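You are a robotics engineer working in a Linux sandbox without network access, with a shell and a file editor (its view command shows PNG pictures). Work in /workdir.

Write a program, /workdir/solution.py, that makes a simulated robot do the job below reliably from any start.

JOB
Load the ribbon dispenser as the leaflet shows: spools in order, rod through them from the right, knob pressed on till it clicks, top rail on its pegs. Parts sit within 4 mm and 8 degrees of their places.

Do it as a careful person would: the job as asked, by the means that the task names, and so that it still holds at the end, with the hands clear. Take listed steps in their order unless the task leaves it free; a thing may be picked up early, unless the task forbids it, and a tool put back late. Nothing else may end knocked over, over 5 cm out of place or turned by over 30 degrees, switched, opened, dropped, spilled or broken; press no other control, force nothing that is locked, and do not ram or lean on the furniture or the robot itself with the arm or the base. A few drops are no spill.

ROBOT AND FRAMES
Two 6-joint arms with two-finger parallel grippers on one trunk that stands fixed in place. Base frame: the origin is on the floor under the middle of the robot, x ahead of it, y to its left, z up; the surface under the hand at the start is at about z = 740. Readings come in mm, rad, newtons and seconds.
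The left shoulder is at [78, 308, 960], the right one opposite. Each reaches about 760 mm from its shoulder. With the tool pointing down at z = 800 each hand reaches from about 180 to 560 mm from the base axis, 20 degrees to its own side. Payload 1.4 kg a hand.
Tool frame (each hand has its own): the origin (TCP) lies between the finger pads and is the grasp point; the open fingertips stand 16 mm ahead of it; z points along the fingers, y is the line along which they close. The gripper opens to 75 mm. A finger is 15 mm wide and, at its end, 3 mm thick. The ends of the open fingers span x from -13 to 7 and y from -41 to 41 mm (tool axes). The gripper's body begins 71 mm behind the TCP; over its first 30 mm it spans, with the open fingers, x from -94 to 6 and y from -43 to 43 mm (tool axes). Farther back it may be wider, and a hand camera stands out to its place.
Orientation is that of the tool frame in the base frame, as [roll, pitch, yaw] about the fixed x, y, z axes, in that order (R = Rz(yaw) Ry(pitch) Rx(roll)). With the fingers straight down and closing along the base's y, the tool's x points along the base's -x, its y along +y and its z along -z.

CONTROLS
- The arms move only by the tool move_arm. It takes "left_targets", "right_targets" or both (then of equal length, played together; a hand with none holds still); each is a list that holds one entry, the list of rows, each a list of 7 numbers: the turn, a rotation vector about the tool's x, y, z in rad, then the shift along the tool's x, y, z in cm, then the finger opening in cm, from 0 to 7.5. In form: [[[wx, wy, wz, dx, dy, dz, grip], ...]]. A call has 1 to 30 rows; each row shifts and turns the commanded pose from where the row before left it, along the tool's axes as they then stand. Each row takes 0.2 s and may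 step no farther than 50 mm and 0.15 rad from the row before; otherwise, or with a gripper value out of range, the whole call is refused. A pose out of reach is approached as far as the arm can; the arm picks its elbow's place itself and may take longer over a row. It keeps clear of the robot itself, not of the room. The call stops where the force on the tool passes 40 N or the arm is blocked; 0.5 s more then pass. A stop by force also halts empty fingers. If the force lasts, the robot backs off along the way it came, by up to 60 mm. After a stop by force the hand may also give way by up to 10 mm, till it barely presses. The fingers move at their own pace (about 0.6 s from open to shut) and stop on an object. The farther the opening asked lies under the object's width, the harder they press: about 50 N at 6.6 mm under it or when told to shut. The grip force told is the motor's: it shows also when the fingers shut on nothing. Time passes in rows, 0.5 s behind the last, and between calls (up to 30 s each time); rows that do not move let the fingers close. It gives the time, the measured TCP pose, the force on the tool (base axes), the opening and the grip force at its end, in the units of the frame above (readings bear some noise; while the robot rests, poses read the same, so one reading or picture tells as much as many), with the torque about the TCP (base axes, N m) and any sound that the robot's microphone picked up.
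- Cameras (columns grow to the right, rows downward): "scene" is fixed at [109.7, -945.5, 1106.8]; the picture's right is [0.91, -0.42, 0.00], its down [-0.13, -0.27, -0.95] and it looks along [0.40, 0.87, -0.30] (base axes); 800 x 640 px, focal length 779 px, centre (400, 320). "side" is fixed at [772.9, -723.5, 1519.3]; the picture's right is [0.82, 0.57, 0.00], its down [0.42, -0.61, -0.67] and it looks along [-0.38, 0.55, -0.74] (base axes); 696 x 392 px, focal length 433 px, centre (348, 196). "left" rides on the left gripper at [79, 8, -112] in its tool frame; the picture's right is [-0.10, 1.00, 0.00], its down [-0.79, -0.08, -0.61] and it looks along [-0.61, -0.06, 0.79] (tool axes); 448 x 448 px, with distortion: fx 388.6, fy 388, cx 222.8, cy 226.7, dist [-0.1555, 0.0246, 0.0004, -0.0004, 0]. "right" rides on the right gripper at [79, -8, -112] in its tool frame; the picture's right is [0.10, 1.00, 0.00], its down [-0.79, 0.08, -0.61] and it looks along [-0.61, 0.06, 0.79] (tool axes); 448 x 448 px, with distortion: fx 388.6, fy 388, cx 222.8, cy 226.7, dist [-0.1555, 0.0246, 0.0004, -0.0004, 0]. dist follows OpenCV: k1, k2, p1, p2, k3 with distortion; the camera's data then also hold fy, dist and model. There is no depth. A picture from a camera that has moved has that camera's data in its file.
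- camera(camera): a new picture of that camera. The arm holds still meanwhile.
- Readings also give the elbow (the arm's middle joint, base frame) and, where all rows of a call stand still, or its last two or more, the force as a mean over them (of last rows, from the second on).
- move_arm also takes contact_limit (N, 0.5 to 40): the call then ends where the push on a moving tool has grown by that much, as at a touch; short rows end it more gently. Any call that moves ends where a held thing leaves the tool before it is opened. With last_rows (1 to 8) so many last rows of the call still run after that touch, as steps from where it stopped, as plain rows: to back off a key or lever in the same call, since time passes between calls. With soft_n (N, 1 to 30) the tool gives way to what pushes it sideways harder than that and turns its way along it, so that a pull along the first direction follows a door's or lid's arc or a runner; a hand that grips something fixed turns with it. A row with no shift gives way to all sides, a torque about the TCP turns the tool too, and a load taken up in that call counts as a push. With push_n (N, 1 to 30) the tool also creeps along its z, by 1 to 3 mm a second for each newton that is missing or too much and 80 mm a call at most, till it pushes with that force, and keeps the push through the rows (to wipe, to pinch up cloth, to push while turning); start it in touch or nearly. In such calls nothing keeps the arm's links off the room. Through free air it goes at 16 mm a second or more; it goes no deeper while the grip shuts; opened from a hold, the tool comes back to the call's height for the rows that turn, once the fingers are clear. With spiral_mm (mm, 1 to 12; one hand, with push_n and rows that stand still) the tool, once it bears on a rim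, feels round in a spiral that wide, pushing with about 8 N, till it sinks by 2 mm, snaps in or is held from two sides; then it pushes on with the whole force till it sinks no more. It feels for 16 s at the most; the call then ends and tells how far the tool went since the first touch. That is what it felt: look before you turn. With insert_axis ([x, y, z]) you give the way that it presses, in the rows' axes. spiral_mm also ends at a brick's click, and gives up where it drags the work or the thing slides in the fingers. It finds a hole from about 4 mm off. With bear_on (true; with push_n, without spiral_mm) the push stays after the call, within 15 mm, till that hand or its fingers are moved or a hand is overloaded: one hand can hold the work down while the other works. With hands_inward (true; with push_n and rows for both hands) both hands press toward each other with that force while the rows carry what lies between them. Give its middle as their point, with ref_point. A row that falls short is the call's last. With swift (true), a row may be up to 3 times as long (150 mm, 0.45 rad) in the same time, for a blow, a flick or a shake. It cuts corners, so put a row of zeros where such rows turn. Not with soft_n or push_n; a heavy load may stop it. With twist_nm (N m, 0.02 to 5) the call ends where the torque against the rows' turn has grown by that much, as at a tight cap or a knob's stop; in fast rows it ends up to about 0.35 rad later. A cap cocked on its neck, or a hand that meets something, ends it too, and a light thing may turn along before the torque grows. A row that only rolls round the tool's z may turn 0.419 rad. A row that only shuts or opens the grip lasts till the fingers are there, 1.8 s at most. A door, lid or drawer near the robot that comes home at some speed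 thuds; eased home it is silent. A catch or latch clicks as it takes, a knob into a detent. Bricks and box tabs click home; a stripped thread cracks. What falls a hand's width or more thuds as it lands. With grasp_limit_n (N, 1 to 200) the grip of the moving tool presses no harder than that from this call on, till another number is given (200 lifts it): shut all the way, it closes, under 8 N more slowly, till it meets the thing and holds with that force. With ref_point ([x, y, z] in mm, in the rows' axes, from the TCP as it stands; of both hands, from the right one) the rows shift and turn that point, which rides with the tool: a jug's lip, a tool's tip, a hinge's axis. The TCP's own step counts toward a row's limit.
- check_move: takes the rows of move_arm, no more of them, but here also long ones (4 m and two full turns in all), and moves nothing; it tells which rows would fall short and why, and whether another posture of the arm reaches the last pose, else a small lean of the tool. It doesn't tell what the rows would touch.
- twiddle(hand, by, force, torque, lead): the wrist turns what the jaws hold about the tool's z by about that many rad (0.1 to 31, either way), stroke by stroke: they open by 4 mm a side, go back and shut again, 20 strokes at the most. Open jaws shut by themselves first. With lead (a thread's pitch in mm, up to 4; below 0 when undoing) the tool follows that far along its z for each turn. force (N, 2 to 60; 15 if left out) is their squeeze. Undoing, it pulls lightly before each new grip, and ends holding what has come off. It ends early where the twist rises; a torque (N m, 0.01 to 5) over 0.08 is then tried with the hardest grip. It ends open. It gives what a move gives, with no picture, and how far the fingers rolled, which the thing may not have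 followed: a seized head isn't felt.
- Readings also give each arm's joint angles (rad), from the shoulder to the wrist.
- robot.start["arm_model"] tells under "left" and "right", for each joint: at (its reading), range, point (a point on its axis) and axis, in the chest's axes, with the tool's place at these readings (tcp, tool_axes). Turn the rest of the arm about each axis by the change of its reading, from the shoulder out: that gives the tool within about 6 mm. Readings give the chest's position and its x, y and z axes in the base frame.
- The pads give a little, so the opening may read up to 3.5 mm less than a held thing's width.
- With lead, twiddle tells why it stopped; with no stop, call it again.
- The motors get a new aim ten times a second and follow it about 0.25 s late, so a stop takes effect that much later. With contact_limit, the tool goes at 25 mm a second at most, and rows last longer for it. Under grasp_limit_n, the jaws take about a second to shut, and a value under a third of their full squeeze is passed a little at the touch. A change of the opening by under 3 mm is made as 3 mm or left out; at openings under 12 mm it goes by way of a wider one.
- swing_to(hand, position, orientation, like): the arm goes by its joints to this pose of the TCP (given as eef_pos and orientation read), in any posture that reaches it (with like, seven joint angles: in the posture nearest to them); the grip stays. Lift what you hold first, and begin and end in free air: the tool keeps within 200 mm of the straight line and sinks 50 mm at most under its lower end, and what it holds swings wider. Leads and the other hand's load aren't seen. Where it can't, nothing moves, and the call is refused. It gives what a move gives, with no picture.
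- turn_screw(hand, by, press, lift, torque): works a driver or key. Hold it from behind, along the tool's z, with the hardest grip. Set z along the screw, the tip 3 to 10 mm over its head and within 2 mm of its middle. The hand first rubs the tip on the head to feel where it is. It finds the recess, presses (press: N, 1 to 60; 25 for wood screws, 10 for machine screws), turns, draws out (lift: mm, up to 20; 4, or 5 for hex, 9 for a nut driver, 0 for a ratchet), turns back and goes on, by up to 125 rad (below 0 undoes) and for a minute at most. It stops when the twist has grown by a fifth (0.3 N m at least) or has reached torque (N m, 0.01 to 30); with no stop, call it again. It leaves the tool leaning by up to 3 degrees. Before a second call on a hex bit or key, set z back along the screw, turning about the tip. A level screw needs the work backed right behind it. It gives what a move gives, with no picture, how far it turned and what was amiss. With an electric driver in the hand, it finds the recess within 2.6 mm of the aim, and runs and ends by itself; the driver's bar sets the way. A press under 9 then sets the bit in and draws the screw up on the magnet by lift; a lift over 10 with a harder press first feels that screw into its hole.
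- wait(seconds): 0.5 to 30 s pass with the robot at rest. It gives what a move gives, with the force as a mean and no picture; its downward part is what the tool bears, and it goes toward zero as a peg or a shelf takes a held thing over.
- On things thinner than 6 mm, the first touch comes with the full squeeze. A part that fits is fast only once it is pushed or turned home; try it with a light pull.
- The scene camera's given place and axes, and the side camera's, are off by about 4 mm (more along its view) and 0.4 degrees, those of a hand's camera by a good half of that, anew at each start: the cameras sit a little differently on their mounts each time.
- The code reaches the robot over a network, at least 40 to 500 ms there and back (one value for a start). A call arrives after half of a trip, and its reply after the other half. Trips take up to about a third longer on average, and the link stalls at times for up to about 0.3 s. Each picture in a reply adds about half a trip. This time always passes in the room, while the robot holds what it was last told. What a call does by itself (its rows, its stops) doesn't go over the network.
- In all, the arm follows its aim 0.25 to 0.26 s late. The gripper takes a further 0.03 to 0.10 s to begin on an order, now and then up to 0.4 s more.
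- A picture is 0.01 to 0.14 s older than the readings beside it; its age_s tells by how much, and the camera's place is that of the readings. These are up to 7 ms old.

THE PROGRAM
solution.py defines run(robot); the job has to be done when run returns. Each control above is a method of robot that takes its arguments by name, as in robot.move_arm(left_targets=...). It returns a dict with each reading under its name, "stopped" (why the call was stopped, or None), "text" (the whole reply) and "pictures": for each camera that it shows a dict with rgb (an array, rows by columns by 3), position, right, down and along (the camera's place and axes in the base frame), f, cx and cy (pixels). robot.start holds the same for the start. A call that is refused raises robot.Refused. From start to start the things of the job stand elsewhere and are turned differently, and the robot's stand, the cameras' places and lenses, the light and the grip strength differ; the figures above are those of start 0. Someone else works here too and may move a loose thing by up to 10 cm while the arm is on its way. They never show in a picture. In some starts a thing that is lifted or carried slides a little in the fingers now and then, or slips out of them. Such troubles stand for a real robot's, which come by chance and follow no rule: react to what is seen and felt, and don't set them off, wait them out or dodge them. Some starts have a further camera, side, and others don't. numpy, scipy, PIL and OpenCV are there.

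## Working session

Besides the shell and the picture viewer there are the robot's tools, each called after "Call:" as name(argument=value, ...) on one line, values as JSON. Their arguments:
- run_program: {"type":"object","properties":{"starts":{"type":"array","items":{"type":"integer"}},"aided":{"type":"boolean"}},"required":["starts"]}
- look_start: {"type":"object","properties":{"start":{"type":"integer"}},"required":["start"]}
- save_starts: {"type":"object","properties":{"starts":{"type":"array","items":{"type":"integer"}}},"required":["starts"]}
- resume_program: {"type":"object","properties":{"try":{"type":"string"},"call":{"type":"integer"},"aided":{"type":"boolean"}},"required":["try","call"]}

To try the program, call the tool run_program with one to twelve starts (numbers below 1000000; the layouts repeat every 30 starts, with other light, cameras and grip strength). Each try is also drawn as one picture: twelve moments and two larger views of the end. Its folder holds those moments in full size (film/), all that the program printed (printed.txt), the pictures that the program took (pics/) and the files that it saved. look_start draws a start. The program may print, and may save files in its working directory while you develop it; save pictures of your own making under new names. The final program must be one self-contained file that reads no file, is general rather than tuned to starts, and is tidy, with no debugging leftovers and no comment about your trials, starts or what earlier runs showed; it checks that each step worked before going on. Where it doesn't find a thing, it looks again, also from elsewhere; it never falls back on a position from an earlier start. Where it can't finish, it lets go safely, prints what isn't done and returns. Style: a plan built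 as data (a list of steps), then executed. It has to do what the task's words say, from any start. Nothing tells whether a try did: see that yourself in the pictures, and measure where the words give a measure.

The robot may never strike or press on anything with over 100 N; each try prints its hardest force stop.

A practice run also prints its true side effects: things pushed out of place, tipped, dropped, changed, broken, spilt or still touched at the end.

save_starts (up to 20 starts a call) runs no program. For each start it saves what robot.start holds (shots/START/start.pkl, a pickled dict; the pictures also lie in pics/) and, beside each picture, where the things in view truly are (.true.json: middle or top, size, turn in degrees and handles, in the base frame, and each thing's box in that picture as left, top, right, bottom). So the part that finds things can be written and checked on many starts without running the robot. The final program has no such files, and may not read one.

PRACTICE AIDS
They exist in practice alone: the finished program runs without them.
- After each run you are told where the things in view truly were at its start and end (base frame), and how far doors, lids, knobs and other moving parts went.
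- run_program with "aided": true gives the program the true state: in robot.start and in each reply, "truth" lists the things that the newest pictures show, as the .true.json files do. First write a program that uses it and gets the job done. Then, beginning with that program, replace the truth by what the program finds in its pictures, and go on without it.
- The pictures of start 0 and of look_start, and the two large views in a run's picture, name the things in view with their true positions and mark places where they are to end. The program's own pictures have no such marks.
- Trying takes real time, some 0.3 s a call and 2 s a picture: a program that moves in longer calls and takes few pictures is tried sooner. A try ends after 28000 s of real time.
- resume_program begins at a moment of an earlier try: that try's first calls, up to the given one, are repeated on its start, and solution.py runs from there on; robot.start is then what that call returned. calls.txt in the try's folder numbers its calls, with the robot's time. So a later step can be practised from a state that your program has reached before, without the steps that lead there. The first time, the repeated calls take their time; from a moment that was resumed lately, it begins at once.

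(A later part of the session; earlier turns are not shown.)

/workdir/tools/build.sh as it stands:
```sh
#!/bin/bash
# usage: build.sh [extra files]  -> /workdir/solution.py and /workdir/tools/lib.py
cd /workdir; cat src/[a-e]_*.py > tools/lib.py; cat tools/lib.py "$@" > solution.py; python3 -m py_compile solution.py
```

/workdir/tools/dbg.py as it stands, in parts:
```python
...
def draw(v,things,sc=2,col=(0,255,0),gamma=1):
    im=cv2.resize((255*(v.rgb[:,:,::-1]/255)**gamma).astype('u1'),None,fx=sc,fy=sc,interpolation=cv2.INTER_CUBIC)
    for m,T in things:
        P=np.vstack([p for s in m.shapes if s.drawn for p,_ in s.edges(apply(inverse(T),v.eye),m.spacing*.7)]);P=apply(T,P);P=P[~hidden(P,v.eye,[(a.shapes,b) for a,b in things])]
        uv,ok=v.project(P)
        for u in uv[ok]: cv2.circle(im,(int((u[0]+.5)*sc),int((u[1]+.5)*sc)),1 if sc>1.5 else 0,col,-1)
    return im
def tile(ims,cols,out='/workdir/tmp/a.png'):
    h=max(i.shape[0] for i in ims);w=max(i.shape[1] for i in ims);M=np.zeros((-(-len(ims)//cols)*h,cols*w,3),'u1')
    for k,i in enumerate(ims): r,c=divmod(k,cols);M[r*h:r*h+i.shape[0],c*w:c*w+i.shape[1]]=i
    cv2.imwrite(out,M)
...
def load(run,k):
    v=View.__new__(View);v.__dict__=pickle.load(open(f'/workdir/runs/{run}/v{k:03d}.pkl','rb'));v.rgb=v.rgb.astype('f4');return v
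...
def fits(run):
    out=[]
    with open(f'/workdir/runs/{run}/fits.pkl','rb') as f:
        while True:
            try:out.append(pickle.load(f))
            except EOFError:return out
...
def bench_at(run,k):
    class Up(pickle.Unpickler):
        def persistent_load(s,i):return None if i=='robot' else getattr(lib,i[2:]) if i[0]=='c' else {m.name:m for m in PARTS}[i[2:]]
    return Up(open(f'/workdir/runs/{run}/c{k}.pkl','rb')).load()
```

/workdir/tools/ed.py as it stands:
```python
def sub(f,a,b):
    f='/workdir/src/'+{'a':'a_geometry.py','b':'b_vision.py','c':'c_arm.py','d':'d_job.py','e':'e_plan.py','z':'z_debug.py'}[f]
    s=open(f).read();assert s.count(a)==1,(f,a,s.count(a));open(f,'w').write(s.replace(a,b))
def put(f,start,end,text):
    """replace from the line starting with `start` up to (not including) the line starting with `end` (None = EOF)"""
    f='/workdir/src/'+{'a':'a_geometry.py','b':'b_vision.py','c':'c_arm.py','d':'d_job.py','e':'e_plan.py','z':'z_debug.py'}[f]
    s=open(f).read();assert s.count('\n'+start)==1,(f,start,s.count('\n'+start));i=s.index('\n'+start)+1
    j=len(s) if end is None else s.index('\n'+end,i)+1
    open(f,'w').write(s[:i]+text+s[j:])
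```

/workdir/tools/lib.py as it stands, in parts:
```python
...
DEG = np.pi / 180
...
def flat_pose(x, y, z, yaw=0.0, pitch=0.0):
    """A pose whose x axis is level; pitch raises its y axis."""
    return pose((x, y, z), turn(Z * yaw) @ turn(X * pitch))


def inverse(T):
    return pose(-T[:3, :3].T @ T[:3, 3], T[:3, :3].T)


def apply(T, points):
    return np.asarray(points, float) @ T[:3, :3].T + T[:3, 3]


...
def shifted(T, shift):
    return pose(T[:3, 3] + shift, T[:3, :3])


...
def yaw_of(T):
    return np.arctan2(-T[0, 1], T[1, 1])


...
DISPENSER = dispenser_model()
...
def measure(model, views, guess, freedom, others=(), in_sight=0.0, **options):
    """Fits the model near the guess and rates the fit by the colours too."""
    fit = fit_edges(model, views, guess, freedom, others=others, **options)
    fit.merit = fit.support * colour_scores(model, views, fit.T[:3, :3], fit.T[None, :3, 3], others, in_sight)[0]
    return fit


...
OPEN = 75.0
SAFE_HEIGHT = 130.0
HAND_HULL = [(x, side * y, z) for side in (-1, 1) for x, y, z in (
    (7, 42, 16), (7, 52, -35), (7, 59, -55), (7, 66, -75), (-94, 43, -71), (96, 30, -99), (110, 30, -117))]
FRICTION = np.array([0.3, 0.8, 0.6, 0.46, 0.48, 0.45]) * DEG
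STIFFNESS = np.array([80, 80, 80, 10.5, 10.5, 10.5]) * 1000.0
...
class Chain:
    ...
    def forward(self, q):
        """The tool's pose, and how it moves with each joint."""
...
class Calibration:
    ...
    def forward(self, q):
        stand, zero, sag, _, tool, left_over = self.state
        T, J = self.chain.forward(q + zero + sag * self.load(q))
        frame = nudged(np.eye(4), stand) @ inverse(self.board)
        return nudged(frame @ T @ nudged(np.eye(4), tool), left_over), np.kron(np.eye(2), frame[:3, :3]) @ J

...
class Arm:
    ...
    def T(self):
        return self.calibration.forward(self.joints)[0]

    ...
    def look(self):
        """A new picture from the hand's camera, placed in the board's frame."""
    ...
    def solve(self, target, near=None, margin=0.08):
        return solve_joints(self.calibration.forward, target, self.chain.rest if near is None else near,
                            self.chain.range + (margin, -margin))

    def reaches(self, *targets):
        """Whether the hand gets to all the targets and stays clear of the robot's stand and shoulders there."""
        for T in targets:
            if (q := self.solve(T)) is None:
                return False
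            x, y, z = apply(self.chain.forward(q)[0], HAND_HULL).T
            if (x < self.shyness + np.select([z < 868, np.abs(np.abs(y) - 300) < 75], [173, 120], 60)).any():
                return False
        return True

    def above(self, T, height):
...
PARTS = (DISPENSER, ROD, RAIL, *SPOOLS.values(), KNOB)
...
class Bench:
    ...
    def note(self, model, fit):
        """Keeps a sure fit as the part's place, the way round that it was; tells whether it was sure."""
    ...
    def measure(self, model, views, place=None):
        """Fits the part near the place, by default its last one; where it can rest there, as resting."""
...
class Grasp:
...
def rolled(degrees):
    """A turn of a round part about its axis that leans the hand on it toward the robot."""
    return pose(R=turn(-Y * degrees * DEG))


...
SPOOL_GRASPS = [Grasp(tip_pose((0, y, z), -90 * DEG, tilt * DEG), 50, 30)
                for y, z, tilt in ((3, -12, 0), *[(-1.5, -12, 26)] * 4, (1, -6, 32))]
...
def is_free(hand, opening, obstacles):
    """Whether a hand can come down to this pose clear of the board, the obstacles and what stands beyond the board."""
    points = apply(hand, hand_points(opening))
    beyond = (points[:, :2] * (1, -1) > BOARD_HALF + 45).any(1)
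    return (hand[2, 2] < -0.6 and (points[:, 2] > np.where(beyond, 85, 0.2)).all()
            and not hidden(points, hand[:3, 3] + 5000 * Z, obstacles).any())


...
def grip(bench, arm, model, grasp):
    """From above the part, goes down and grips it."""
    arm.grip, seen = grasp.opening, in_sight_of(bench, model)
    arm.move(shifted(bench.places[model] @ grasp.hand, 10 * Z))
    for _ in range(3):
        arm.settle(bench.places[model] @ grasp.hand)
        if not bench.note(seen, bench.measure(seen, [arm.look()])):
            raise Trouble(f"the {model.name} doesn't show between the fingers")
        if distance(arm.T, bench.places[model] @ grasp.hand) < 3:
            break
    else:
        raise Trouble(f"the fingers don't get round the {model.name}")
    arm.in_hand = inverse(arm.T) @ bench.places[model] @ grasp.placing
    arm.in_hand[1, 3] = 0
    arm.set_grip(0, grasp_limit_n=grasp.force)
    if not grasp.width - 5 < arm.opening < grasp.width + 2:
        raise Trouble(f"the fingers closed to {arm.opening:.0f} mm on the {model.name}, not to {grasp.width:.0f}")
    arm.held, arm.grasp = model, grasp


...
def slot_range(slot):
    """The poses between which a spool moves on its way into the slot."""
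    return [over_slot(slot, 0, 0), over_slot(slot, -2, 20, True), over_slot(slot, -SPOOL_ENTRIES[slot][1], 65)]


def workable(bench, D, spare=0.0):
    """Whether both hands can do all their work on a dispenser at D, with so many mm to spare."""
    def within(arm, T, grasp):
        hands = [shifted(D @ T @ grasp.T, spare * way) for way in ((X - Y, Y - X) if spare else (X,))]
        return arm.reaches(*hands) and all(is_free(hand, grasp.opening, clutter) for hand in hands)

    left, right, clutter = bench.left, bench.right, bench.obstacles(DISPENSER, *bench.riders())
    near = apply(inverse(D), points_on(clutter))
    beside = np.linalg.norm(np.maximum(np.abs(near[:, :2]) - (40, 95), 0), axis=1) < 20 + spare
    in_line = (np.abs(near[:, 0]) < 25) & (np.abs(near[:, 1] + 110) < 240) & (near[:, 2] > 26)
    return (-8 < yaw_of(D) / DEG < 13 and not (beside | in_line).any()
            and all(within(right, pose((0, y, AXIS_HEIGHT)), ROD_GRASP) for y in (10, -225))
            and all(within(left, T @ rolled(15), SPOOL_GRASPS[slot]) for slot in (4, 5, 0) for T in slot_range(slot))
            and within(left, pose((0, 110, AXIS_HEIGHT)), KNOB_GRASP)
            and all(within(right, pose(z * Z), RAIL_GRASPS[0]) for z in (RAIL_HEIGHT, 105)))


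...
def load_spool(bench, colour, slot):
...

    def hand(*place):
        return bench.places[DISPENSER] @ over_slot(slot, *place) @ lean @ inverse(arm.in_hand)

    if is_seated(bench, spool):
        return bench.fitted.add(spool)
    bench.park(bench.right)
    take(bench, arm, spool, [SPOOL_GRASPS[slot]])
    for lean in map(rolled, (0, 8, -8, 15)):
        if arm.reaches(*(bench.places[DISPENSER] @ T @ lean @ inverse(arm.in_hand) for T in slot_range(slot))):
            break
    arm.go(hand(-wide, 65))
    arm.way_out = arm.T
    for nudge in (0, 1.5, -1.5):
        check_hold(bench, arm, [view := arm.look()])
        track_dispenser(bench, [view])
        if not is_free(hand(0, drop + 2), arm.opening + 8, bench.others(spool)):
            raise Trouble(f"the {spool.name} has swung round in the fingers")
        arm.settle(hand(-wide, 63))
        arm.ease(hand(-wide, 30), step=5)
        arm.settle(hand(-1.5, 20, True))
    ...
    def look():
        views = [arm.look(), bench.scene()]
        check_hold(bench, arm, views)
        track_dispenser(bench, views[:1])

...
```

```bash
cd /workdir/tools; cat ed.py; cat dev.sh; cat > /tmp/e1.py <<'E'
from ed import *
sub('c','''SAFE_HEIGHT = 130.0
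HAND_HULL = [(x, side * y, z) for side in (-1, 1) for x, y, z in (
    (7, 42, 16), (7, 52, -35), (7, 59, -55), (7, 66, -75), (-94, 43, -71), (96, 30, -99), (110, 30, -117))]''',
'''SAFE_HEIGHT = 130.0
STAND_FRONT, STAND_TOP = 173, 868
HAND_HULL = [(x, side * y, z) for side in (-1, 1) for x, y, z in (
    (7, 42, 16), (7, 52, -35), (7, 59, -55), (7, 66, -75), (-94, 62, -71), (96, 30, -99), (110, 30, -117))]''')
sub('c','''np.select([z < 868, np.abs(np.abs(y) - 300) < 75], [173, 120], 60)).any():
                return False
        return True
''','''np.select([z < STAND_TOP, np.abs(np.abs(y) - 300) < 75], [STAND_FRONT, 120], 60)).any():
                return False
        return True

    def sees_its_tips(self):
        """Whether the line from the hand's camera to its fingertips passes clear of the robot's stand."""
        x, _, z = np.linspace(*apply(self.calibration.board @ self.T, [self.mount[:3, 3], 16 * Z]), 30).T
        return not ((x < STAND_FRONT) & (z < STAND_TOP)).any()
''')
sub('d','''        if not bench.note(seen, bench.measure(seen, [arm.look()])):
            raise''','''        if arm.sees_its_tips() and not bench.note(seen, bench.measure(seen, [arm.look()])):
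            raise''')
E
PYTHONPATH=.:$PYTHONPATH python3 /tmp/e1.py && ./build.sh && python3 fake.py 23 9 3 2>&1 | tail -20
```

```text
def sub(f,a,b):
    f='/workdir/src/'+{'a':'a_geometry.py','b':'b_vision.py','c':'c_arm.py','d':'d_job.py','e':'e_plan.py','z':'z_debug.py'}[f]
    s=open(f).read();assert s.count(a)==1,(f,a,s.count(a));open(f,'w').write(s.replace(a,b))
def put(f,start,end,text):
    """replace from the line starting with `start` up to (not including) the line starting with `end` (None = EOF)"""
    f='/workdir/src/'+{'a':'a_geometry.py','b':'b_vision.py','c':'c_arm.py','d':'d_job.py','e':'e_plan.py','z':'z_debug.py'}[f]
    s=open(f).read();assert s.count('\n'+start)==1,(f,start,s.count('\n'+start));i=s.index('\n'+start)+1
    j=len(s) if end is None else s.index('\n'+end,i)+1
    open(f,'w').write(s[:i]+text+s[j:])
#!/bin/bash
# dev.sh [RUN STEP] [extra.py]: debug build, optionally resuming at a checkpoint
cd /workdir; : > tmp/resume.py
if [ -d "runs/$1" ] && [ -n "$1" ]; then python3 - "$1" "$2" <<'PY'
import sys,base64,zlib
r,k=sys.argv[1:];n=int(open(f'runs/{r}/c{k}.txt').read())
open('tmp/resume.py','w').write('RESUME=(%s,%d,%r)\n'%(k,n,base64.b64encode(zlib.compress(open(f'runs/{r}/c{k}.pkl','rb').read()))))
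print('resume',r,'call',n)
PY
shift; shift; fi
tools/build.sh src/z_debug.py tmp/resume.py "$@"
23 t 513 cpu 12 fitted 9 D [ 35. -30.] 0 near 50 push the rod 
9 t 482 cpu 9 fitted 9 D [-25.  75.] 0 near 50 push the rod 
3 t 476 cpu 9 fitted 9 D [-100.  -15.] 0 near 50 push the rod 
```

```bash
cd /workdir/tools; ./dev.sh 031_start113 9
```

```text
resume 031_start113 call 179
```

Call:
resume_program(try="031_start113", call=179)

```text
start 113: the program ran to its end; ended at 859 s after 152 calls; force stops 0; side effects: none; picture: runs/032_start113/film.png
truly, at the start (base frame, mm): ribbon dispenser middle [350.0, -146.0, 789.0], turned -85.0 degrees; red satin spool middle [404.0, 231.0, 774.0], turned 82.0 degrees; black satin spool middle [315.0, 174.0, 774.0], turned 73.0 degrees; pink satin spool middle [405.0, 119.0, 774.0], turned 66.0 degrees; green satin spool middle [403.0, 287.0, 774.0], turned 90.0 degrees; white satin spool middle [314.0, 230.0, 774.0], turned 81.0 degrees; blue satin spool middle [405.0, 175.0, 774.0], turned 74.0 degrees; spool rod middle [425.0, -288.0, 766.0], turned -179.0 degrees; red top rail middle [215.0, -290.0, 757.0], turned -89.0 degrees; red end knob middle [215.0, 150.0, 763.0], turned -90.0 degrees; grey project board middle [312.0, -49.0, 753.0], turned -89.0 degrees; yellow satin spool middle [313.0, 286.0, 774.0], turned 90.0 degrees; ribbon dispenser leaflet middle [616.0, -27.0, 873.0], turned -92.0 degrees
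truly, at the end (base frame, mm): ribbon dispenser middle [348.0, -80.0, 789.0], turned -90.0 degrees; red satin spool middle [347.0, -12.0, 786.0], turned -180.0 degrees; black satin spool middle [347.0, -39.0, 786.0], turned -180.0 degrees; pink satin spool middle [348.0, -66.0, 786.0], turned 0.0 degrees; green satin spool middle [348.0, -93.0, 786.0], turned -180.0 degrees; white satin spool middle [348.0, -120.0, 786.0], turned -180.0 degrees; blue satin spool middle [348.0, -148.0, 786.0], turned 0.0 degrees; spool rod middle [348.0, -82.0, 786.0], turned 0.0 degrees; red top rail middle [348.0, -80.0, 824.0], turned -90.0 degrees; red end knob middle [347.0, 26.0, 786.0], turned 1.0 degrees; yellow satin spool middle [313.0, 286.0, 774.0], turned -180.0 degrees; grey basket middle [560.0, -650.0, 780.0], turned -180.0 degrees; red t-shirt middle [570.0, -653.0, 776.0], its own corners (two of the hem, then the upper outer ends) [[565.0, -574.0, 745.0], [573.0, -646.0, 745.0], [471.0, -702.0, 745.0], [646.0, -598.0, 745.0]], the middle of its top edge [547.0, -737.0, 749.0], 20% lying open; grey project board middle [312.0, -49.0, 753.0], turned -89.0 degrees
```

```bash
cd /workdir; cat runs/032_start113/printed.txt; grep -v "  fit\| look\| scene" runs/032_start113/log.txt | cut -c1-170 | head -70
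```

```text
179/0 STEP 9 lay the knob ready real 450
179/0  > lay_ready left knob
182/504  > grip left knob
187/522  > put_down left
194/541 STEP 10 push the rod through real 492
198/554  > grip right rod
220/601 rod -70 (0, 0) [ -0.45 -69.57  40.29]
224/611 rod -20 (0, 0) [ -0.91 -19.09  40.99]
228/621 rod 30 (0, 0) [-0.81 29.71 39.46]
232/630 rod 68 (0, 0) [-0.18 66.98 38.97]
235/637 rod 92 (0, 0) [-0.41 90.77 38.51]
238/643 rod 107.50 (0, 0) [ -0.69 107.79  39.65]
238/643 STEP 11 press the knob on real 626
241/649  > grip left knob
258/690 on [-0.13 96.08 40.03] [ -0.11 108.41  39.59]
259/694 press 6 [ 0.65 94.65 41.47] [  0.52 110.07  41.25] [-0.6  6.  -0.3] [ 0.4 -5.  -0.7]
260/699 press 12 [ 0.48 91.63 42.49] [  0.94 110.26  41.6 ] [0.8 9.1 0.6] [ -0.4 -11.1  -0.3]
261/705   TEXT heard: snap
261/705 press 18 [ 2.36 87.9  45.8 ] [  1.42 111.87  43.9 ] [ 1.6 15.8 -0.2] [ -0.2 -15.2  -0.5]
262/708 press 0 [ 1.61 93.81 42.12] [  0.78 107.18  39.89] [-0.1 -0.6 -0.5] [ 0.   0.5 -0.2]
266/716 STEP 12 centre the rod real 751
269/720 centre 2.74
277/738 centre -1.68
278/741 STEP 13 put the rail on its pegs real 773
279/745  > lay_ready right rail
283/757  > grip right rail
288/767  > put_down right
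295/783  > grip right rail
311/817 rail [ -0.32 -85.17  93.87] [-0.32 85.83 93.92]
313/824 rail [ -0.9  -86.06  82.57] [-0.51 84.94 82.63]
316/825 rail [ -0.84 -85.98  82.65] [-0.16 85.01 83.04]
317/832 rail [  0.47 -85.72  78.24] [ 1.14 85.27 78.6 ] [ 0.   0.4 -0.3]
322/837 STEP 14 check the whole real 877
331/859 final knob [-0.33  1.31 -0.02  0.    0.    0.83]
331/859 final rail [ 0.23  0.08  0.11  0.    0.   -0.05]
331/859 END real 893
```

```bash
cd /workdir; grep -n "SAY\|STOPPED\|TEXT\|STEP\|entry" runs/031_start69/log.txt | cut -c1-220 | head -50; grep -n "^2[34][0-9] " runs/031_start69/ease.txt | cut -c1-200; grep -n "^2[34][0-9] " runs/031_start69/moves.txt | cut -c1-200
```

```text
1:0/0 STEP 0 find the board real 0
2:1/0 STEP 1 find the parts real 34
34:22/40 STEP 2 turn the dispenser to face the robot real 486
45:45/129 STEP 3 load the red spool real 543
59:76/227 entry [ 0.06 -1.03  1.2 ] [-1.1  1.6 -1.1]
64:81/238 STEP 4 load the black spool real 638
74:99/293 entry [-0.31 -2.58  3.8 ] [ 0.   0.3 -0.6]
79:104/305 STEP 5 load the pink spool real 699
89:120/352 entry [-0.21 -3.36  6.88] [ 2.1 -2.1 -0.6]
94:125/364 STEP 6 load the green spool real 753
104:147/439 entry [ 1.07 -4.05 11.14] [-0.7  1.6 -0.2]
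109:162/501 entry [ 1.06 -3.76 13.28] [-4.9  5.9  1.2]
114:168/521 SAY load the green spool: the left hand can't reach far enough
144:221/658 entry [ 0.2  -4.43  9.85] [-3.9  6.   0.3]
149:226/669 STEP 7 load the white spool real 1040
159:243/719   TEXT stopped in row 5 (left hand): the force on the tool passed its limit at 40 N (the readings are from after the stop); the commanded pose is now the measured one
160:243/719   STOPPED stopped in row 5 (left hand): the force on the tool passed its limit at 40 N (the readings are from after the stop); the commanded pose is now the measured one
161:244/720 SAY load the white spool: stopped in row 5 (left hand): the force on the tool passed its limit at 40 N (the readings are from after the stop); the commanded pose is now the measured one
190:296/851 entry [-0.83 -2.33  3.61] [-1.7  2.5 -0.9]
195:301/862 STEP 8 load the blue spool real 1202
205:318/914 entry [0.75 1.94 8.17] [-0.3 -0.3  0.5]
210:323/925 STEP 9 lay the knob ready real 1257
211:323/925 STEP 10 push the rod through real 1257
250:366/1030 STEP 11 press the knob on real 1379
266:388/1090   TEXT heard: snap
269:393/1101 STEP 12 centre the rod real 1478
281:404/1128 STEP 13 put the rail on its pegs real 1496
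311:435/1196 STEP 14 check the whole real 1559
69:231 left 1 {'step': 6.0, 'strength': 2.8} [ 0.2 -0.7  0.9 -0.1 -0.3  0. ] q [ 0.1  -0.22  0.17 -0.27  0.1   0.1 ] bias [ 0.05 -0.12 -0.17  0.06  0.02 -0.04]
70:238 left 1 {'step': 6.0, 'strength': 2.8} [-0.   0.2  2.6 -0.1  0.  -0.1] q [-0.04 -0.19 -0.21  0.34 -0.11 -0.1 ] bias [ 0.02 -0.05 -0.22  0.14 -0.02 -0.07]
71:239 left 1 {'step': 6.0, 'strength': 2.8} [ 0.6  0.2  1.3 -0.  -0.  -0.1] q [-0.08  0.09 -0.46  0.37 -0.1  -0.16] bias [ 0.03  0.   -0.16  0.04  0.02 -0.04]
72:240 left 1 {'step': 5} [-0.3  0.4 -2.7  0.3 -0.1 -0.1] q [ 0.01  0.19  0.19 -0.21  0.08 -0.14] bias [ 0.06 -0.02 -0.04 -0.07  0.05  0.01]
73:241 left 1 {'step': 6.0, 'strength': 2.8} [-1.7  1.8 -6.7  0.5  0.2  0.1] q [ 0.07 -1.24  3.92 -2.15  0.15  0.14] bias [ 0.06 -0.02 -0.04 -0.07  0.05  0.01]
74:242 left 1 {'step': 6.0, 'strength': 2.8} [-0.6  0.9  0.3  0.  -0.  -0.1] q [ 0.   -1.55  3.07 -1.49  0.01 -0.08] bias [ 0.04  0.1  -0.16  0.05  0.   -0.03]
122:230 left 6 [ 1.   0.1  1.7  0.1 -0.2  0.1] F [ 2.1 -0.7 -0.3]
123:231 left 19 [ 0.2 -0.6  0.8 -0.1 -0.3  0. ] F [-1.9  1.8  0. ]
124:235 left 18 [-1.1  1.4 -2.   0.4  0.2  0. ] F [-4.4  6.3 -2.2]
125:238 left 17 [ 0.1  0.2  2.6 -0.1  0.  -0.1] F [-3.9  5.  -0.7]
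126:239 left 17 [ 0.6  0.1  1.3 -0.   0.  -0.1] F [ 2.3 -3.1  1.2]
127:240 left 26 [ 0.   0.6 -2.8  0.2 -0.  -0.1] F [ 2.9 -2.7  0.9]
128:241 left 24 [-1.5  1.8 -6.6  0.5  0.2  0.1] F [-1.7  1.5 -0.3]
129:242 left 17 [-0.6  0.8  0.4  0.  -0.  -0.1] F [-1.   2.7  0.3]
130:246 left 12 [-1.8  3.1 -9.9  1.   0.7  0. ] F [-2.9  4.2 -1.6]
131:249 right 8 [-0.4 -0.   2.  -0.  -0.3 -0.2] F [ 1.1 -0.7  0.7]
```

```bash
cd /workdir/tools; cat > /tmp/t.py <<'E'
from dbg import *
import glob,os
for run in sorted(glob.glob('../runs/0[23][781]_start*')):
    run=os.path.basename(run)
    try:b=bench_at(run,5)
    except Exception as e:continue
    arm=b.left;D=b.places[DISPENSER];out=[]
    for slot in (3,4,5):
        for l in (0,8,-8,15):
            qs=[arm.solve(D@T@rolled(l)@SPOOL_GRASPS[slot].T) for T in slot_range(slot)]
            if all(q is not None for q in qs):break
        else:out.append('none');continue
        out.append('%d:%.2f'%(l,min(q[2] for q in qs)))
    print(run,int(run.split('start')[1])%30,'board',b.board[:2,3].round(),'D',D[:2,3].round(),(b.board@D)[:2,3].round(),out)
print(arm.chain.range,arm.chain.points,arm.chain.rest)
E
PYTHONPATH=.:$PYTHONPATH python3 /tmp/t.py
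```

```text
027_start44 14 board [379. -62.] D [ -9. -32.] [371. -95.] ['0:1.23', '0:1.04', '0:1.20']
027_start45 15 board [378.  -8.] D [  3. -46.] [379. -53.] ['0:1.27', '0:1.11', '0:1.24']
027_start46 16 board [ 406. -184.] D [-26.  73.] [ 380. -110.] ['0:0.81', '8:0.79', '0:0.77']
027_start47 17 board [374. -16.] D [ 19. -47.] [391. -63.] ['0:1.18', '0:1.00', '0:1.15']
027_start48 18 board [ 373. -115.] D [-10.  25.] [364. -90.] ['0:1.15', '0:0.96', '0:1.12']
027_start49 19 board [ 387. -102.] D [-10.  12.] [377. -90.] ['0:1.11', '0:0.90', '0:1.08']
027_start50 20 board [ 387. -156.] D [-24.  57.] [365. -97.] ['0:1.15', '0:0.96', '0:1.12']
027_start51 21 board [478.  -8.] D [-26. -32.] [452. -40.] ['0:0.86', '0:0.58', '0:0.81']
027_start52 22 board [ 393. -143.] D [-23.  57.] [371. -86.] ['0:1.18', '0:1.00', '0:1.15']
028_start54 24 board [471. -39.] D [-84. -20.] [386. -55.] ['0:1.24', '0:1.08', '0:1.21']
028_start55 25 board [ 376. -121.] D [-12.  26.] [364. -95.] ['0:1.00', '0:0.75', '0:0.96']
028_start56 26 board [370. -76.] D [  3. -17.] [374. -93.] ['0:1.09', '0:0.86', '0:1.06']
028_start57 27 board [ 381. -125.] D [-10.  27.] [371. -98.] ['0:1.08', '0:0.86', '0:1.05']
028_start58 28 board [382. -62.] D [-12. -32.] [371. -95.] ['0:1.09', '0:0.87', '0:1.06']
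028_start59 29 board [418. -67.] D [-56. -16.] [362. -85.] ['0:1.16', '0:0.96', '0:1.14']
028_start60 0 board [ 399. -182.] D [-28.  74.] [ 371. -109.] ['0:1.13', '0:0.91', '0:1.10']
028_start61 1 board [ 376. -145.] D [-12.  57.] [365. -88.] ['0:1.16', '0:0.97', '0:1.13']
028_start62 2 board [363. -93.] D [ 4. -2.] [366. -95.] ['0:1.12', '0:0.91', '0:1.09']
028_start63 3 board [487. -14.] D [-99. -17.] [389. -35.] ['0:1.42', '0:1.27', '0:1.39']
028_start75 15 board [388.  -5.] D [ 18. -30.] [406. -36.] ['0:1.26', '0:1.11', '0:1.23']
028_start83 23 board [315. -44.] D [ 33. -31.] [347. -75.] ['0:1.31', '0:1.14', '0:1.29']
031_start113 23 board [311. -48.] D [ 34. -32.] [345. -80.] ['0:1.30', '0:1.13', '0:1.28']
031_start143 23 board [313. -53.] D [ 33. -30.] [346. -83.] ['0:1.32', '0:1.15', '0:1.29']
031_start173 23 board [316. -50.] D [ 32. -33.] [349. -82.] ['0:1.31', '0:1.13', '0:1.28']
031_start64 4 board [389. -54.] D [-27. -32.] [363. -87.] ['0:1.13', '0:0.92', '0:1.10']
031_start65 5 board [ 398. -155.] D [-27.  54.] [ 371. -100.] ['0:1.16', '0:0.97', '0:1.13']
031_start66 6 board [382. -61.] D [-12. -31.] [370. -92.] ['0:1.22', '0:1.03', '0:1.19']
031_start67 7 board [ 438. -145.] D [-72.  57.] [368. -86.] ['0:1.08', '0:0.87', '0:1.05']
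031_start68 8 board [488. -29.] D [-101.  -17.] [388. -49.] ['0:1.26', '0:1.09', '0:1.23']
031_start69 9 board [ 426. -210.] D [-25.  74.] [ 399. -137.] ['0:0.41', '8:0.29', '8:0.79']
031_start70 10 board [415. -43.] D [-21. -22.] [394. -66.] ['0:1.23', '0:1.05', '0:1.20']
[[-2.58  3.02]
 [-1.54  2.06]
 [ 0.03  3.05]
 [-1.54  1.54]
 [ 0.03  3.11]
 [-2.06  2.06]] [[  60.2  300.1  919.3]
 [  75.9  312.5  960.2]
 [  94.2  327.2 1223.2]
 [ 291.5  484.3 1218. ]
 [ 322.5  509.  1144.1]
 [ 291.5  484.8 1108.7]] [-0.67  0.09  1.74  1.31  1.58 -0.67]
```

```bash
cd /workdir/tools; cat > /tmp/t.py <<'E'
from dbg import *
for run in ('031_start69','027_start46','027_start51','028_start55'):
    b=bench_at(run,2);arm=b.left
    print(run,b.board[:2,3])
    for y in range(75,-46,-15):
        row=[]
        for x in range(-100,41,15):
            D=flat_pose(x,y,0,0)
            w=max([s for s in (0,3,7) if workable(b,D,s)],default=-1)
            if w<0:row.append('    .     ');continue
            o=[]
            for l in (0,8):
                qs=[arm.solve(D@T@rolled(l)@SPOOL_GRASPS[4].T) for T in slot_range(4)]
                o.append(min(q[2] if q is not None else 0 for q in qs))
            row.append('%d:%.1f/%.1f '%(w,*o))
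        if any(':' in r for r in row):print('%4d'%y,' '.join(row))
E
PYTHONPATH=.:$PYTHONPATH python3 /tmp/t.py
```

```text
031_start69 [ 426.4  -210.48]
  75     .          .          .          .      0:0.0/0.6  7:0.0/0.4  7:0.0/0.0  0:0.0/0.0      .          .     
  60 7:0.6/0.9  7:0.4/0.8  7:0.0/0.7  7:0.0/0.5  7:0.0/0.0  3:0.0/0.0      .          .          .          .     
  45 7:0.0/0.7  7:0.0/0.5  7:0.0/0.0  3:0.0/0.0      .          .          .          .          .          .     
  30 7:0.0/0.0  3:0.0/0.0      .          .          .          .          .          .          .          .     
027_start46 [ 405.88 -183.69]Traceback (most recent call last):
  File "/tmp/t.py", line 9, in <module>
    w=max([s for s in (0,3,7) if workable(b,D,s)],default=-1)
                                 ~~~~~~~~^^^^^^^
  File "/workdir/tools/lib.py", line 1584, in workable
    and all(within(right, pose((0, y, AXIS_HEIGHT)), ROD_GRASP) for y in (10, -225))
        ~~~^^^^^^^^^^^^^^^^^^^^^^^^^^^^^^^^^^^^^^^^^^^^^^^^^^^^^^^^^^^^^^^^^^^^^^^^^
  File "/workdir/tools/lib.py", line 1584, in <genexpr>
    and all(within(right, pose((0, y, AXIS_HEIGHT)), ROD_GRASP) for y in (10, -225))
            ~~~~~~^^^^^^^^^^^^^^^^^^^^^^^^^^^^^^^^^^^^^^^^^^^^^
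  File "/workdir/tools/lib.py", line 1577, in within
    return arm.reaches(*hands) and all(is_free(hand, grasp.opening, clutter) for hand in hands)
           ~~~~~~~~~~~^^^^^^^^
  File "/workdir/tools/lib.py", line 953, in reaches
    if (x < self.shyness + np.select([z < STAND_TOP, np.abs(np.abs(y) - 300) < 75], [STAND_FRONT, 120], 60)).any():
            ^^^^^^^^^^^^
AttributeError: 'Arm' object has no attribute 'shyness'
```

```bash
cd /workdir/tools; cat > /tmp/e1.py <<'E'
from ed import *
put('c','    def reaches(','    def sees_its_tips','''    def reaches(self, *targets, bend=0.0):
        """Whether the hand gets to all the targets, its elbow bent that far, clear of the stand and the shoulders."""
        for T in targets:
            if (q := self.solve(T)) is None or q[2] < bend:
                return False
            x, y, z = apply(self.chain.forward(q)[0], HAND_HULL).T
            front = np.select([z < STAND_TOP, np.abs(np.abs(y) - 300) < 75], [STAND_FRONT, 120], 60)
            if (x < front + self.shyness).any():
                return False
        return True

''')
sub('d','''    def within(arm, T, grasp):
        hands = [shifted(D @ T @ grasp.T, spare * way) for way in ((X - Y, Y - X) if spare else (X,))]
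        return arm.reaches(*hands) and all(is_free(hand, grasp.opening, clutter) for hand in hands)
''','''    def within(arm, T, grasp):
        hands = [shifted(D @ T @ grasp.T, spare * way) for way in ((X - Y, Y - X) if spare else (X,))]
        return (arm.reaches(*hands, bend=0.3 + 0.04 * spare)
                and all(is_free(hand, grasp.opening, clutter) for hand in hands))
''')
sub('d','T @ rolled(15), SPOOL_GRASPS[slot])','T @ rolled(8), SPOOL_GRASPS[slot])')
sub('d','''    for lean in map(rolled, (0, 8, -8, 15)):
        if arm.reaches(*(bench.places[DISPENSER] @ T @ lean @ inverse(arm.in_hand) for T in slot_range(slot))):
            break
''','''    for lean in map(rolled, (0, 8, -8, 15)):
        range_of_hand = [bench.places[DISPENSER] @ T @ lean @ inverse(arm.in_hand) for T in slot_range(slot)]
        if arm.reaches(*range_of_hand, bend=0.65):
            break
''')
E
PYTHONPATH=.:$PYTHONPATH python3 /tmp/e1.py && ./build.sh && nproc && (seq 0 29 | xargs -P 4 -n 8 python3 fake.py 2>&1 | sort -n | cut -c1-150)
```

```text
2
0 t 499 cpu 24 fitted 9 D [-25.  75.] 0 near 50 push the rod 
1 t 500 cpu 26 fitted 9 D [-10.  60.] 0 near 50 push the rod 
2 t 470 cpu 19 fitted 9 D [ 5. 15.] 0 near 50 push the rod {('find the parts', 'right', 'BODY'): -9}
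3 t 476 cpu 19 fitted 9 D [-100.  -15.] 0 near 50 push the rod 
4 t 503 cpu 22 fitted 9 D [-10. -30.] 0 near 50 push the rod 
5 t 482 cpu 18 fitted 9 D [-10.  60.] 0 near 50 push the rod 
6 t 502 cpu 16 fitted 9 D [-25. -30.] 0 near 50 push the rod 
7 t 508 cpu 12 fitted 9 D [-70.  45.] 0 near 50 push the rod 
8 t 505 cpu 23 fitted 9 D [-100.  -15.] 0 near 50 push the rod 
9 t 485 cpu 23 fitted 9 D [-100.   60.] 0 near 50 push the rod 
10 t 481 cpu 20 fitted 9 D [-25. -30.] 0 near 50 push the rod 
11 t 476 cpu 17 fitted 9 D [-25. -30.] 0 near 50 push the rod 
12 t 481 cpu 18 fitted 9 D [-100.  -15.] 0 near 50 push the rod 
13 t 477 cpu 19 fitted 9 D [-85.  60.] 0 near 50 push the rod 
14 t 474 cpu 15 fitted 9 D [-10. -30.] 0 near 50 push the rod 
15 t 500 cpu 15 fitted 9 D [  5. -30.] 0 near 50 push the rod 
16 t 494 cpu 23 fitted 9 D [-25.  75.] 0 near 50 push the rod 
17 t 489 cpu 23 fitted 9 D [ 20. -30.] 0 near 50 push the rod 
18 t 501 cpu 22 fitted 9 D [-10.  30.] 0 near 50 push the rod 
19 t 470 cpu 18 fitted 9 D [-10.  15.] 0 near 50 push the rod 
20 t 475 cpu 18 fitted 9 D [-10.  60.] 0 near 50 push the rod 
21 t 476 cpu 18 fitted 9 D [-55. -15.] 0 near 50 push the rod 
22 t 493 cpu 18 fitted 9 D [-25.  45.] 0 near 50 push the rod 
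23 t 513 cpu 16 fitted 9 D [ 35. -30.] 0 near 50 push the rod 
24 t 499 cpu 24 fitted 9 D [-70. -15.] 0 near 50 push the rod 
25 t 504 cpu 26 fitted 9 D [-10.  30.] 0 near 50 push the rod 
26 t 502 cpu 22 fitted 9 D [5. 0.] 0 near 50 push the rod 
27 t 471 cpu 17 fitted 9 D [-10.  45.] 0 near 50 push the rod 
28 t 501 cpu 22 fitted 9 D [-10. -30.] 0 near 50 push the rod 
29 t 497 cpu 20 fitted 9 D [-55. -15.] 0 near 50 push the rod 
```

```bash
cd /workdir; cat tools/fake.py; grep -n "SAY" -B12 runs/031_start173/log.txt | head -40 | cut -c1-170;  grep -n "SAY" -B10 runs/031_start67/log.txt | head -60 | cut -c1-170
```

```text
"""kinematic mock: fake.py layouts... [drop=part,x,y,yaw,rest] [rand=seed]"""
import lib
from dbg import *
import traceback
NAMES={'ribbon dispenser':DISPENSER,'spool rod':ROD,'red top rail':RAIL,'red end knob':KNOB,**{c+' satin spool':m for c,m in SPOOLS.items()}}
class Refused(Exception):pass
class V:
    def __init__(s,T):s.T=T;s.eye=T[:3,3]
class Fake:
    Refused=Refused
    def __init__(s,n):
        s.start,th=shot(n);s.B=tpose(th['grey project board'],746);s.world={}
        for k,m in NAMES.items():
            p=apply(inverse(s.B),th[k]['centre'])
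            s.world[m]=flat_pose(p[0],p[1],0,np.radians(th[k]['yaw']-th['grey project board']['yaw'])) if m is DISPENSER else flat_pose(*p)
        s.home=dict(s.world);s.cmd={h:read_pose(s.start,h) for h in('left','right')};s.q={h:np.array(s.start[h+'_joint angles']) for h in s.cmd}
        s.open={h:75. for h in s.cmd};s.held={};s.t=0;s.hits={};s.fitted={};s.drop=None;s.step='';s.near=999;s.calls=0
    def reply(s,stopped=None,text=''):
        r={'stopped':stopped,'text':text}
        for h,T in s.cmd.items():r.update({h+'_eef_pos':T[:3,3],h+'_orientation':Rotation.from_matrix(T[:3,:3]).as_euler('xyz'),h+'_joint angles':s.q[h],h+'_force':[0,0,0],h+'_elbow':[0,0,0],h+'_grip_width':s.open[h]})
        return r
    def hand(s,h):a=s.arms[h];return a.calibration.forward(s.q[h][a.chain.used])[0]
    def wait(s,**k):return s.reply()
    def swing_to(s,**k):return s.reply()
    def move_arm(s,**k):
        s.calls+=1;text=''
        for i in range(len(next(v for n,v in k.items() if 'targ' in n)[0])):
            s.t+=.2
            for h,a in s.arms.items():
                if h+'_targets' not in k:continue
                r=np.array(k[h+'_targets'][0][i]);assert norm(r[3:6])<=5 and norm(r[:3])<=.15 and 0<=r[6]<=7.5
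                s.cmd[h]=s.cmd[h]@pose(r[3:6]*10,turn(r[:3]))
                q=solve_joints(a.chain.forward,s.cmd[h],s.q[h][a.chain.used],a.chain.range)
                if q is None:text+='out of reach\n'
                else:s.q[h][a.chain.used]=q
                T=s.hand(h)
                c=apply(s.cmd[h],HAND_HULL);m=(c[:,0]-np.select([c[:,2]<862,abs(abs(c[:,1])-300)<75],[165,112],50)).min()
                if m<0:s.hits[(s.step,h,'BODY')]=min(round(m),s.hits.get((s.step,h,'BODY'),0))
                if r[6]==0 and h not in s.held and s.open[h]>0:
                    m=min(s.world,key=lambda m:np.linalg.norm(apply(s.world[m],(0,-99,0) if m is ROD else (0,0,20) if m is DISPENSER else 0*Z)-apply(T,10*Z)))
                    s.held[h]=(m,inverse(T)@s.world[m]);s.held[h][1][1,3]=0;s.open[h]=57 if m is DISPENSER else {ROD:21,KNOB:21,RAIL:28}.get(m,49);s.z0=T[2,3]
                elif r[6]>0:
                    if h in s.held:
                        m=s.held.pop(h)[0];W=s.world[m];p=apply(inverse(s.world[DISPENSER]),W[:3,3])
                        if m is DISPENSER:s.world[m]=flat_pose(*W[:2,3],0,yaw_of(W))
                        elif abs(p[0])<5 and abs(p[1])<112 and p[2]>30:
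                            y={ROD:-5.5,KNOB:102.5,RAIL:0}.get(m,round((p[1]-13.5)/27)*27+13.5);s.fitted[m]=pose((0,y,78.5 if m is RAIL else 40.6));s.world[m]=s.world[DISPENSER]@s.fitted[m]
                        else:s.world[m]=flat_pose(*W[:2,3],m.rests[0][0] if distance(W,s.home[m])<6 else m.rests[1][0],np.arctan2(-W[0,1],W[1,1]))
                    s.open[h]=r[6]*10
                if h=='right' and s.open[h]==6 and KNOB in s.fitted:
                    y=apply(inverse(s.world[DISPENSER])@T,(6.3,0,11))
                    if y[2]<50 and y[1]+110>s.fitted[ROD][1,3]:
                        for m,o in((ROD,110),(KNOB,218)):s.fitted[m][1,3]=y[1]+o;s.world[m]=s.world[DISPENSER]@s.fitted[m]
                if s.pressing:text+='heard: snap\n'*(i==0);continue
                skip=[]
                if h in s.held:
                    m,ih=s.held[h];s.world[m]=T@ih;skip=[m]
                    if m is DISPENSER:
                        for p,L in s.fitted.items():s.world[p]=s.world[m]@L
                        skip+=list(s.fitted)
                    elif s.drop and s.drop[0] is m and T[2,3]>s.z0+40:
                        s.world[m]=s.drop[1];s.drop=None;del s.held[h];s.open[h]=0;return s.reply('left the tool')
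                    pts=apply(s.world[m],m.surface[0])
                    for o,W in s.world.items():
                        if o in skip or (o is DISPENSER and abs(apply(inverse(W),s.world[m][:3,3])[0])<6) or (m is ROD and o in s.fitted) or (m is KNOB and o is ROD):continue
                        if inside(pts,o,W):s.hits[(s.step,'held '+m.name,o.name)]=1
                if i%2==0:
                    pts=apply(T,hand_points(s.open[h]+2))
                    if pts[:,2].min()<-2.5:s.hits[(s.step,h,'board')]=round(pts[:,2].min())
                    for o,W in s.world.items():
                        if o not in skip and inside(pts,o,W):s.hits[(s.step,h,o.name)]=s.hits.get((s.step,h,o.name),0)+1
            if i%3==0 and not s.pressing:
                P=[apply(s.hand(h),np.vstack([hand_points(75)[::3],[(-45,0,-z) for z in(100,150,200)]])) for h in s.cmd];d=cKDTree(P[0]).query(P[1])[0].min()
                if d<s.near:s.near=d;s.nearstep=s.step
        return s.reply(text=text)
def inside(p,o,W):
    if np.linalg.norm(p-W[:3,3],axis=1).min()>125:return False
    p=apply(inverse(W),p)
    for sh in o.shapes:
        if isinstance(sh,Box):
            if ((p>np.add(sh.low,1.5))&(p<np.add(sh.high,-1.5))).all(1).any():return True
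        elif sh.length>4:
            d=np.roll(p-sh.centre,-sh.axis,1)
            if ((abs(d[:,0])<sh.length/2-1.5)&(np.hypot(d[:,1],d[:,2])<sh.radius-1.5)).any():return True
    return False
R=None;VERB=False
def f_measure(m,views,guess,*a,**o):
    W=R.world[m]
    if distance(W,guess)>15:return Fit(guess,0,0)
    ax=W[:3,1]*(np.sign(W[:3,1]@guess[:3,1]) if m.turn_span==np.pi else 1)
    return Fit(pose(W[:3,3],turn(np.cross(guess[:3,1],ax))@guess[:3,:3]),1,100,1) if ax@guess[:3,1]>.9 else Fit(guess,0,0)
def f_find(m,views,rests,mid,half,others=()):
    return Fit(R.world[m],1,100,1) if (abs(R.world[m][:2,3]-mid)<half).all() else Fit(np.eye(4),0,0)
def bearings(b):
    b.board=R.B;b.left,b.right=b.arms=[Arm(R,h,R.B) for h in('left','right')];R.arms={a.name:a for a in b.arms}
    for a in b.arms:a.calibration.state[3]=0
_sq=lib.squeeze_together
def sq(b):R.pressing=True;r=_sq(b);R.pressing=False;return r
_att=lib.attempt
def att(b,st):R.step=st.name;return _att(b,st)
lib.measure=f_measure;lib.find=f_find;lib.camera_mount=lambda *a:None;lib.log=lambda *a:VERB and print(*a);lib.U=U;lib.FRICTION=np.zeros(6)
lib.Arm.look=lambda s:V(s.T@s.mount);lib.Bench.scene=lambda s:None;lib.squeeze_together=sq;lib.attempt=att
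lib.label_shows=lambda v,D:apply(inverse(R.world[DISPENSER]),v.eye)[0]<0
lib.hole_shows=lambda v,F:apply(inverse(R.world[KNOB]),F[:3,3])[1]<0
lib.PLAN[0].action=bearings;lib.Arm.count_cells=lambda *a:None
def trial(n,drop=None,steps=None,setup=None):
    global R
    R=Fake(n);R.pressing=False;R.drop=drop;b=Bench(R);t=time.time()
    if setup:setup(R)
    try:lib.carry_out(b,[lib.PLAN[k] for k in steps] if steps else lib.PLAN)
    except Exception:traceback.print_exc()
    print(n,'t %.0f cpu %.0f'%(R.t,time.time()-t),'fitted',len(R.fitted),'D',R.world[DISPENSER][:2,3].round(),round(yaw_of(R.world[DISPENSER])/DEG),'near %.0f'%R.near,R.nearstep[:12],R.hits or '',flush=True)
    return b
if __name__=='__main__':
    for n in sys.argv[1:]:trial(int(n))
27-22/40   fit white spool [-0.  -0.   0.1  0.1 -0.   0. ] sup 0.87 merit 0.57 n 620
28-22/40   FIND blue spool [ 95.1 223.   27.7] yaw -0.09 pitch -0.07 sup 0.90 merit 0.56
29-22/40   fit blue spool [ 0.  -0.   0.1 -0.1  0.   0. ] sup 0.90 merit 0.56 n 652
30-22/40   FIND yellow spool [  5.1 335.2  27.6] yaw 179.79 pitch 0.03 sup 0.88 merit 0.75
31-22/40   fit yellow spool [ 0.  0.  0. -0.  0.  0.] sup 0.87 merit 0.75 n 530
32-22/40   FIND knob [-94.9 200.1  17. ] yaw 0.08 pitch -0.01 sup 0.87 merit 0.76
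33-22/40   fit knob [-0.  0.  0. -0. -0. -0.] sup 0.87 merit 0.76 n 384
34-22/40 STEP 2 turn the dispenser to face the robot real 490
35-26/83  look 9 right True [ 1.   0.2 -0.2  0.1  0.1 -0.1] creep 0.2 at [  -8. -101.  133.] grip 75.00
36-26/83   fit dispenser [-2.2  0.   0.   0.  -0.  -0.9] sup 0.14 merit 0.02 n 574
37-26/83   FIND dispenser [ -30.8 -147.3    0. ] yaw 172.16 pitch -0.00 sup 0.31 merit 0.14
38-26/83   FIND dispenser [0. 0. 0.] yaw -0.00 pitch 0.00 sup 0.00 merit 0.00
39:26/83 SAY turn the dispenser to face the robot: the dispenser isn't where it was seen
--
167-221/630   fit dispenser [ 0.1  0.7 -0.1  0.1 -0.   0.1] sup 0.95 merit 0.46 n 65
168-228/663 entry [0.38 2.05 8.01] [-0.9  1.4  0.2]
169-233/673  look 49 left True [-0.1 -0.1  0.2  0.1  0.1 -0.1] creep 0.1 at [ 31. -92.  98.] grip 65.00
170-233/673   fit dispenser [-0.  -1.  -0.1  0.2 -0.  -0.1] sup 0.96 merit 0.55 n 81
171-233/673   fit dispenser [-0.  -1.  -0.1  0.2 -0.  -0.1] sup 0.96 merit 0.55 n 81
172-233/673   fit blue spool [-0.1  2.1 -0.1  0.  -0.   0. ] sup 0.80 merit 0.40 n 91
173-233/673 STEP 9 lay the knob ready real 1052
174-233/673  > lay_ready left knob
175-237/688  look 50 left True [ 1.3 -1.2  0.2 -0.2 -0.2 -0. ] creep 0.1 at [-81. 223.  93.] grip 75.00
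176-237/688   fit knob [ 0.1 -0.1  0.  -0.   0.   0.3] sup 0.85 merit 0.80 n 85
177-237/688  > grip left knob
178-238/690   TEXT left hand out of reach, approached as far as the arm can: row 2 (row 2: the arm would meet the robot's body; short by 15.0 mm and 0.0 rad)
179:239/691 SAY lay the knob ready: left hand out of reach, approached as far as the arm can: row 2 (row 2: the arm would meet the robot's body; short by 15.0 mm and 0.0 
--
190-267/739  scene 59
191-267/739   fit dispenser [-0.1  0.5 -0.1  0.  -0.   0.2] sup 0.84 merit 0.61 n 1499
192-267/739   fit rod [ 0.   0.1  0.  -0.   0.   0. ] sup 0.85 merit 0.68 n 571
193-267/739   fit rail [-0.   0.   0.   0.   0.1 -0. ] sup 0.91 merit 0.68 n 742
194-267/739   fit yellow spool [ 0.1  0.   0.1 -0.   0.  -0. ] sup 0.89 merit 0.77 n 583
195-267/739   fit knob [-0.   0.1  0.  -0.   0.  -0.1] sup 0.87 merit 0.77 n 385
196-267/739  > lay_ready left knob
197-271/756  look 60 left True [ 0.  -0.  -0.3  0.  -0.1 -0. ] creep 0.3 at [-94. 200.  93.] grip 75.00
198-271/756   fit knob [-0.1 -0.1  0.   0.  -0.  -0.3] sup 0.89 merit 0.86 n 90
199-271/756  > grip left knob
200-276/769  look 61 left True [ 0.3  0.7 -0.  -0.1 -0.1  0.1] creep 0.2 at [-93. 200.  29.] grip 47.00
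201-276/769   fit knob [0. 0. 0. 0. 0. 0.] sup 0.00 merit 0.00 n 88
135-185/537   fit blue spool [-0.1 -0.3 -0.2  0.   0.  -0. ] sup 0.94 merit 0.90 n 175
136-189/546  look 39 left True [ 0.   0.1  0.4 -0.1 -0.1  0.1] creep 0.2 at [-71.   1. 114.] grip 49.10
137-189/546   fit blue spool [-0.1 -0.  -0.2  0.2  0.  -0.1] sup 0.95 merit 0.92 n 148
138-189/546   fit dispenser [-0.1  0.2 -0.1  0.1 -0.   0.1] sup 1.00 merit 0.50 n 65
139-189/546   fit dispenser [-0.1  0.2 -0.1  0.1 -0.   0.1] sup 1.00 merit 0.50 n 65
140-194/571 entry [1.32 1.81 9.85] [ 0.1 -0.8  0. ]
141-199/582  look 40 left True [ 0.6  0.7  0.4 -0.1 -0.   0.2] creep 0.5 at [-71.  -2.  93.] grip 65.00
142-199/582   fit dispenser [-0.  -0.2 -0.1  0.1 -0.  -0. ] sup 0.94 merit 0.53 n 86
143-199/582   fit dispenser [-0.  -0.2 -0.1  0.1 -0.  -0. ] sup 0.94 merit 0.53 n 86
144-199/582   fit blue spool [-0.3  3.4 -0.1 -0.   0.  -0.3] sup 0.55 merit 0.26 n 89
145:199/582 SAY load the blue spool: the blue spool doesn't sit in its place
--
209-286/780  look 64 left True [ 0.1  0.5 -0.1 -0.1 -0.   0.1] creep 0.2 at [-72. 211.  94.] grip 20.80
210-286/780   fit knob [-0.1 -0.5  0.3  0.3 -0.  -0.1] sup 0.91 merit 0.83 n 55
211-286/780   fit dispenser [-0.4  1.  -0.1 -0.   0.   0. ] sup 0.85 merit 0.74 n 131
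212-286/780   fit dispenser [-0.4  1.  -0.1 -0.   0.   0. ] sup 0.85 merit 0.74 n 131
213-290/789  look 65 left True [ 0.  -0.   0.6 -0.  -0.  -0. ] creep 0.1 at [-71. 193.  52.] grip 20.80
214-290/789   fit knob [-0.   0.2  0.2 -0.3  0.  -0. ] sup 0.96 merit 0.84 n 55
215-290/789   fit dispenser [ 0.  -0.6 -0.1 -0.1  0.   0. ] sup 0.86 merit 0.58 n 111
216-290/789   fit dispenser [ 0.  -0.6 -0.1 -0.1  0.   0. ] sup 0.86 merit 0.58 n 111
217-291/794   TEXT stopped in row 14 (left hand): the held thing left the tool; the commanded pose is now the measured one
218-291/794   STOPPED stopped in row 14 (left hand): the held thing left the tool; the commanded pose is now the measured one
219:292/795 SAY press the knob on: stopped in row 14 (left hand): the held thing left the tool; the commanded pose is now the measured one
```

```bash
cd /workdir/tools; python3 -c "
from dbg import *
F=fits('031_start173');M={m.name:m for m in PARTS}
T0=[T for n,vs,T,_,_ in F if n=='dispenser'][1]
print(T0[:3,3],yaw_of(T0)/DEG)
a=draw(load('031_start173',9),[(DISPENSER,T0)],1.3)[::-1,::-1]
F=fits('031_start67')
b=draw(load('031_start67',40),[(M[n],T) for n,vs,T,_,_ in F if 40 in vs],1.3)[::-1,::-1]
tile([a,b],2)
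"; sed -n 39,75p ../runs/031_start173/log.txt | grep -i "disp\|STEP" | cut -c1-150
```

```text
[ 36.96 -96.84  -0.06] 4.783186280831956
26/83 SAY turn the dispenser to face the robot: the dispenser isn't where it was seen
26/83  > recover turn the dispenser to face the robot
54/129   fit dispenser [ 3.3 -1.1 -0.1  0.1 -0.  -1. ] sup 0.14 merit 0.01 n 2074
54/129   FIND dispenser [ -26.  -153.7   -0.1] yaw 3.70 pitch 0.07 sup 0.85 merit 0.60
54/129   FIND dispenser [0. 0. 0.] yaw -0.00 pitch 0.00 sup 0.00 merit 0.00
54/129   fit dispenser [ 0.  -0.  -0.1  0.1 -0.   0. ] sup 0.85 merit 0.60 n 2034
58/160   fit dispenser [-0.2 -0.1  0.  -0.  -0.   0. ] sup 0.85 merit 0.57 n 592
61/165   fit dispenser [ 0.1  0.  -0.1  0.1  0.   0. ] sup 0.86 merit 0.61 n 574
61/165  > grip right dispenser
65/174   fit dispenser [ 0.   0.  -0.1  0.1  0.1  0. ] sup 0.80 merit 0.67 n 382
76/209   fit dispenser [-0.9  0.5 -0.1  0.   0.   0. ] sup 0.82 merit 0.56 n 593
```

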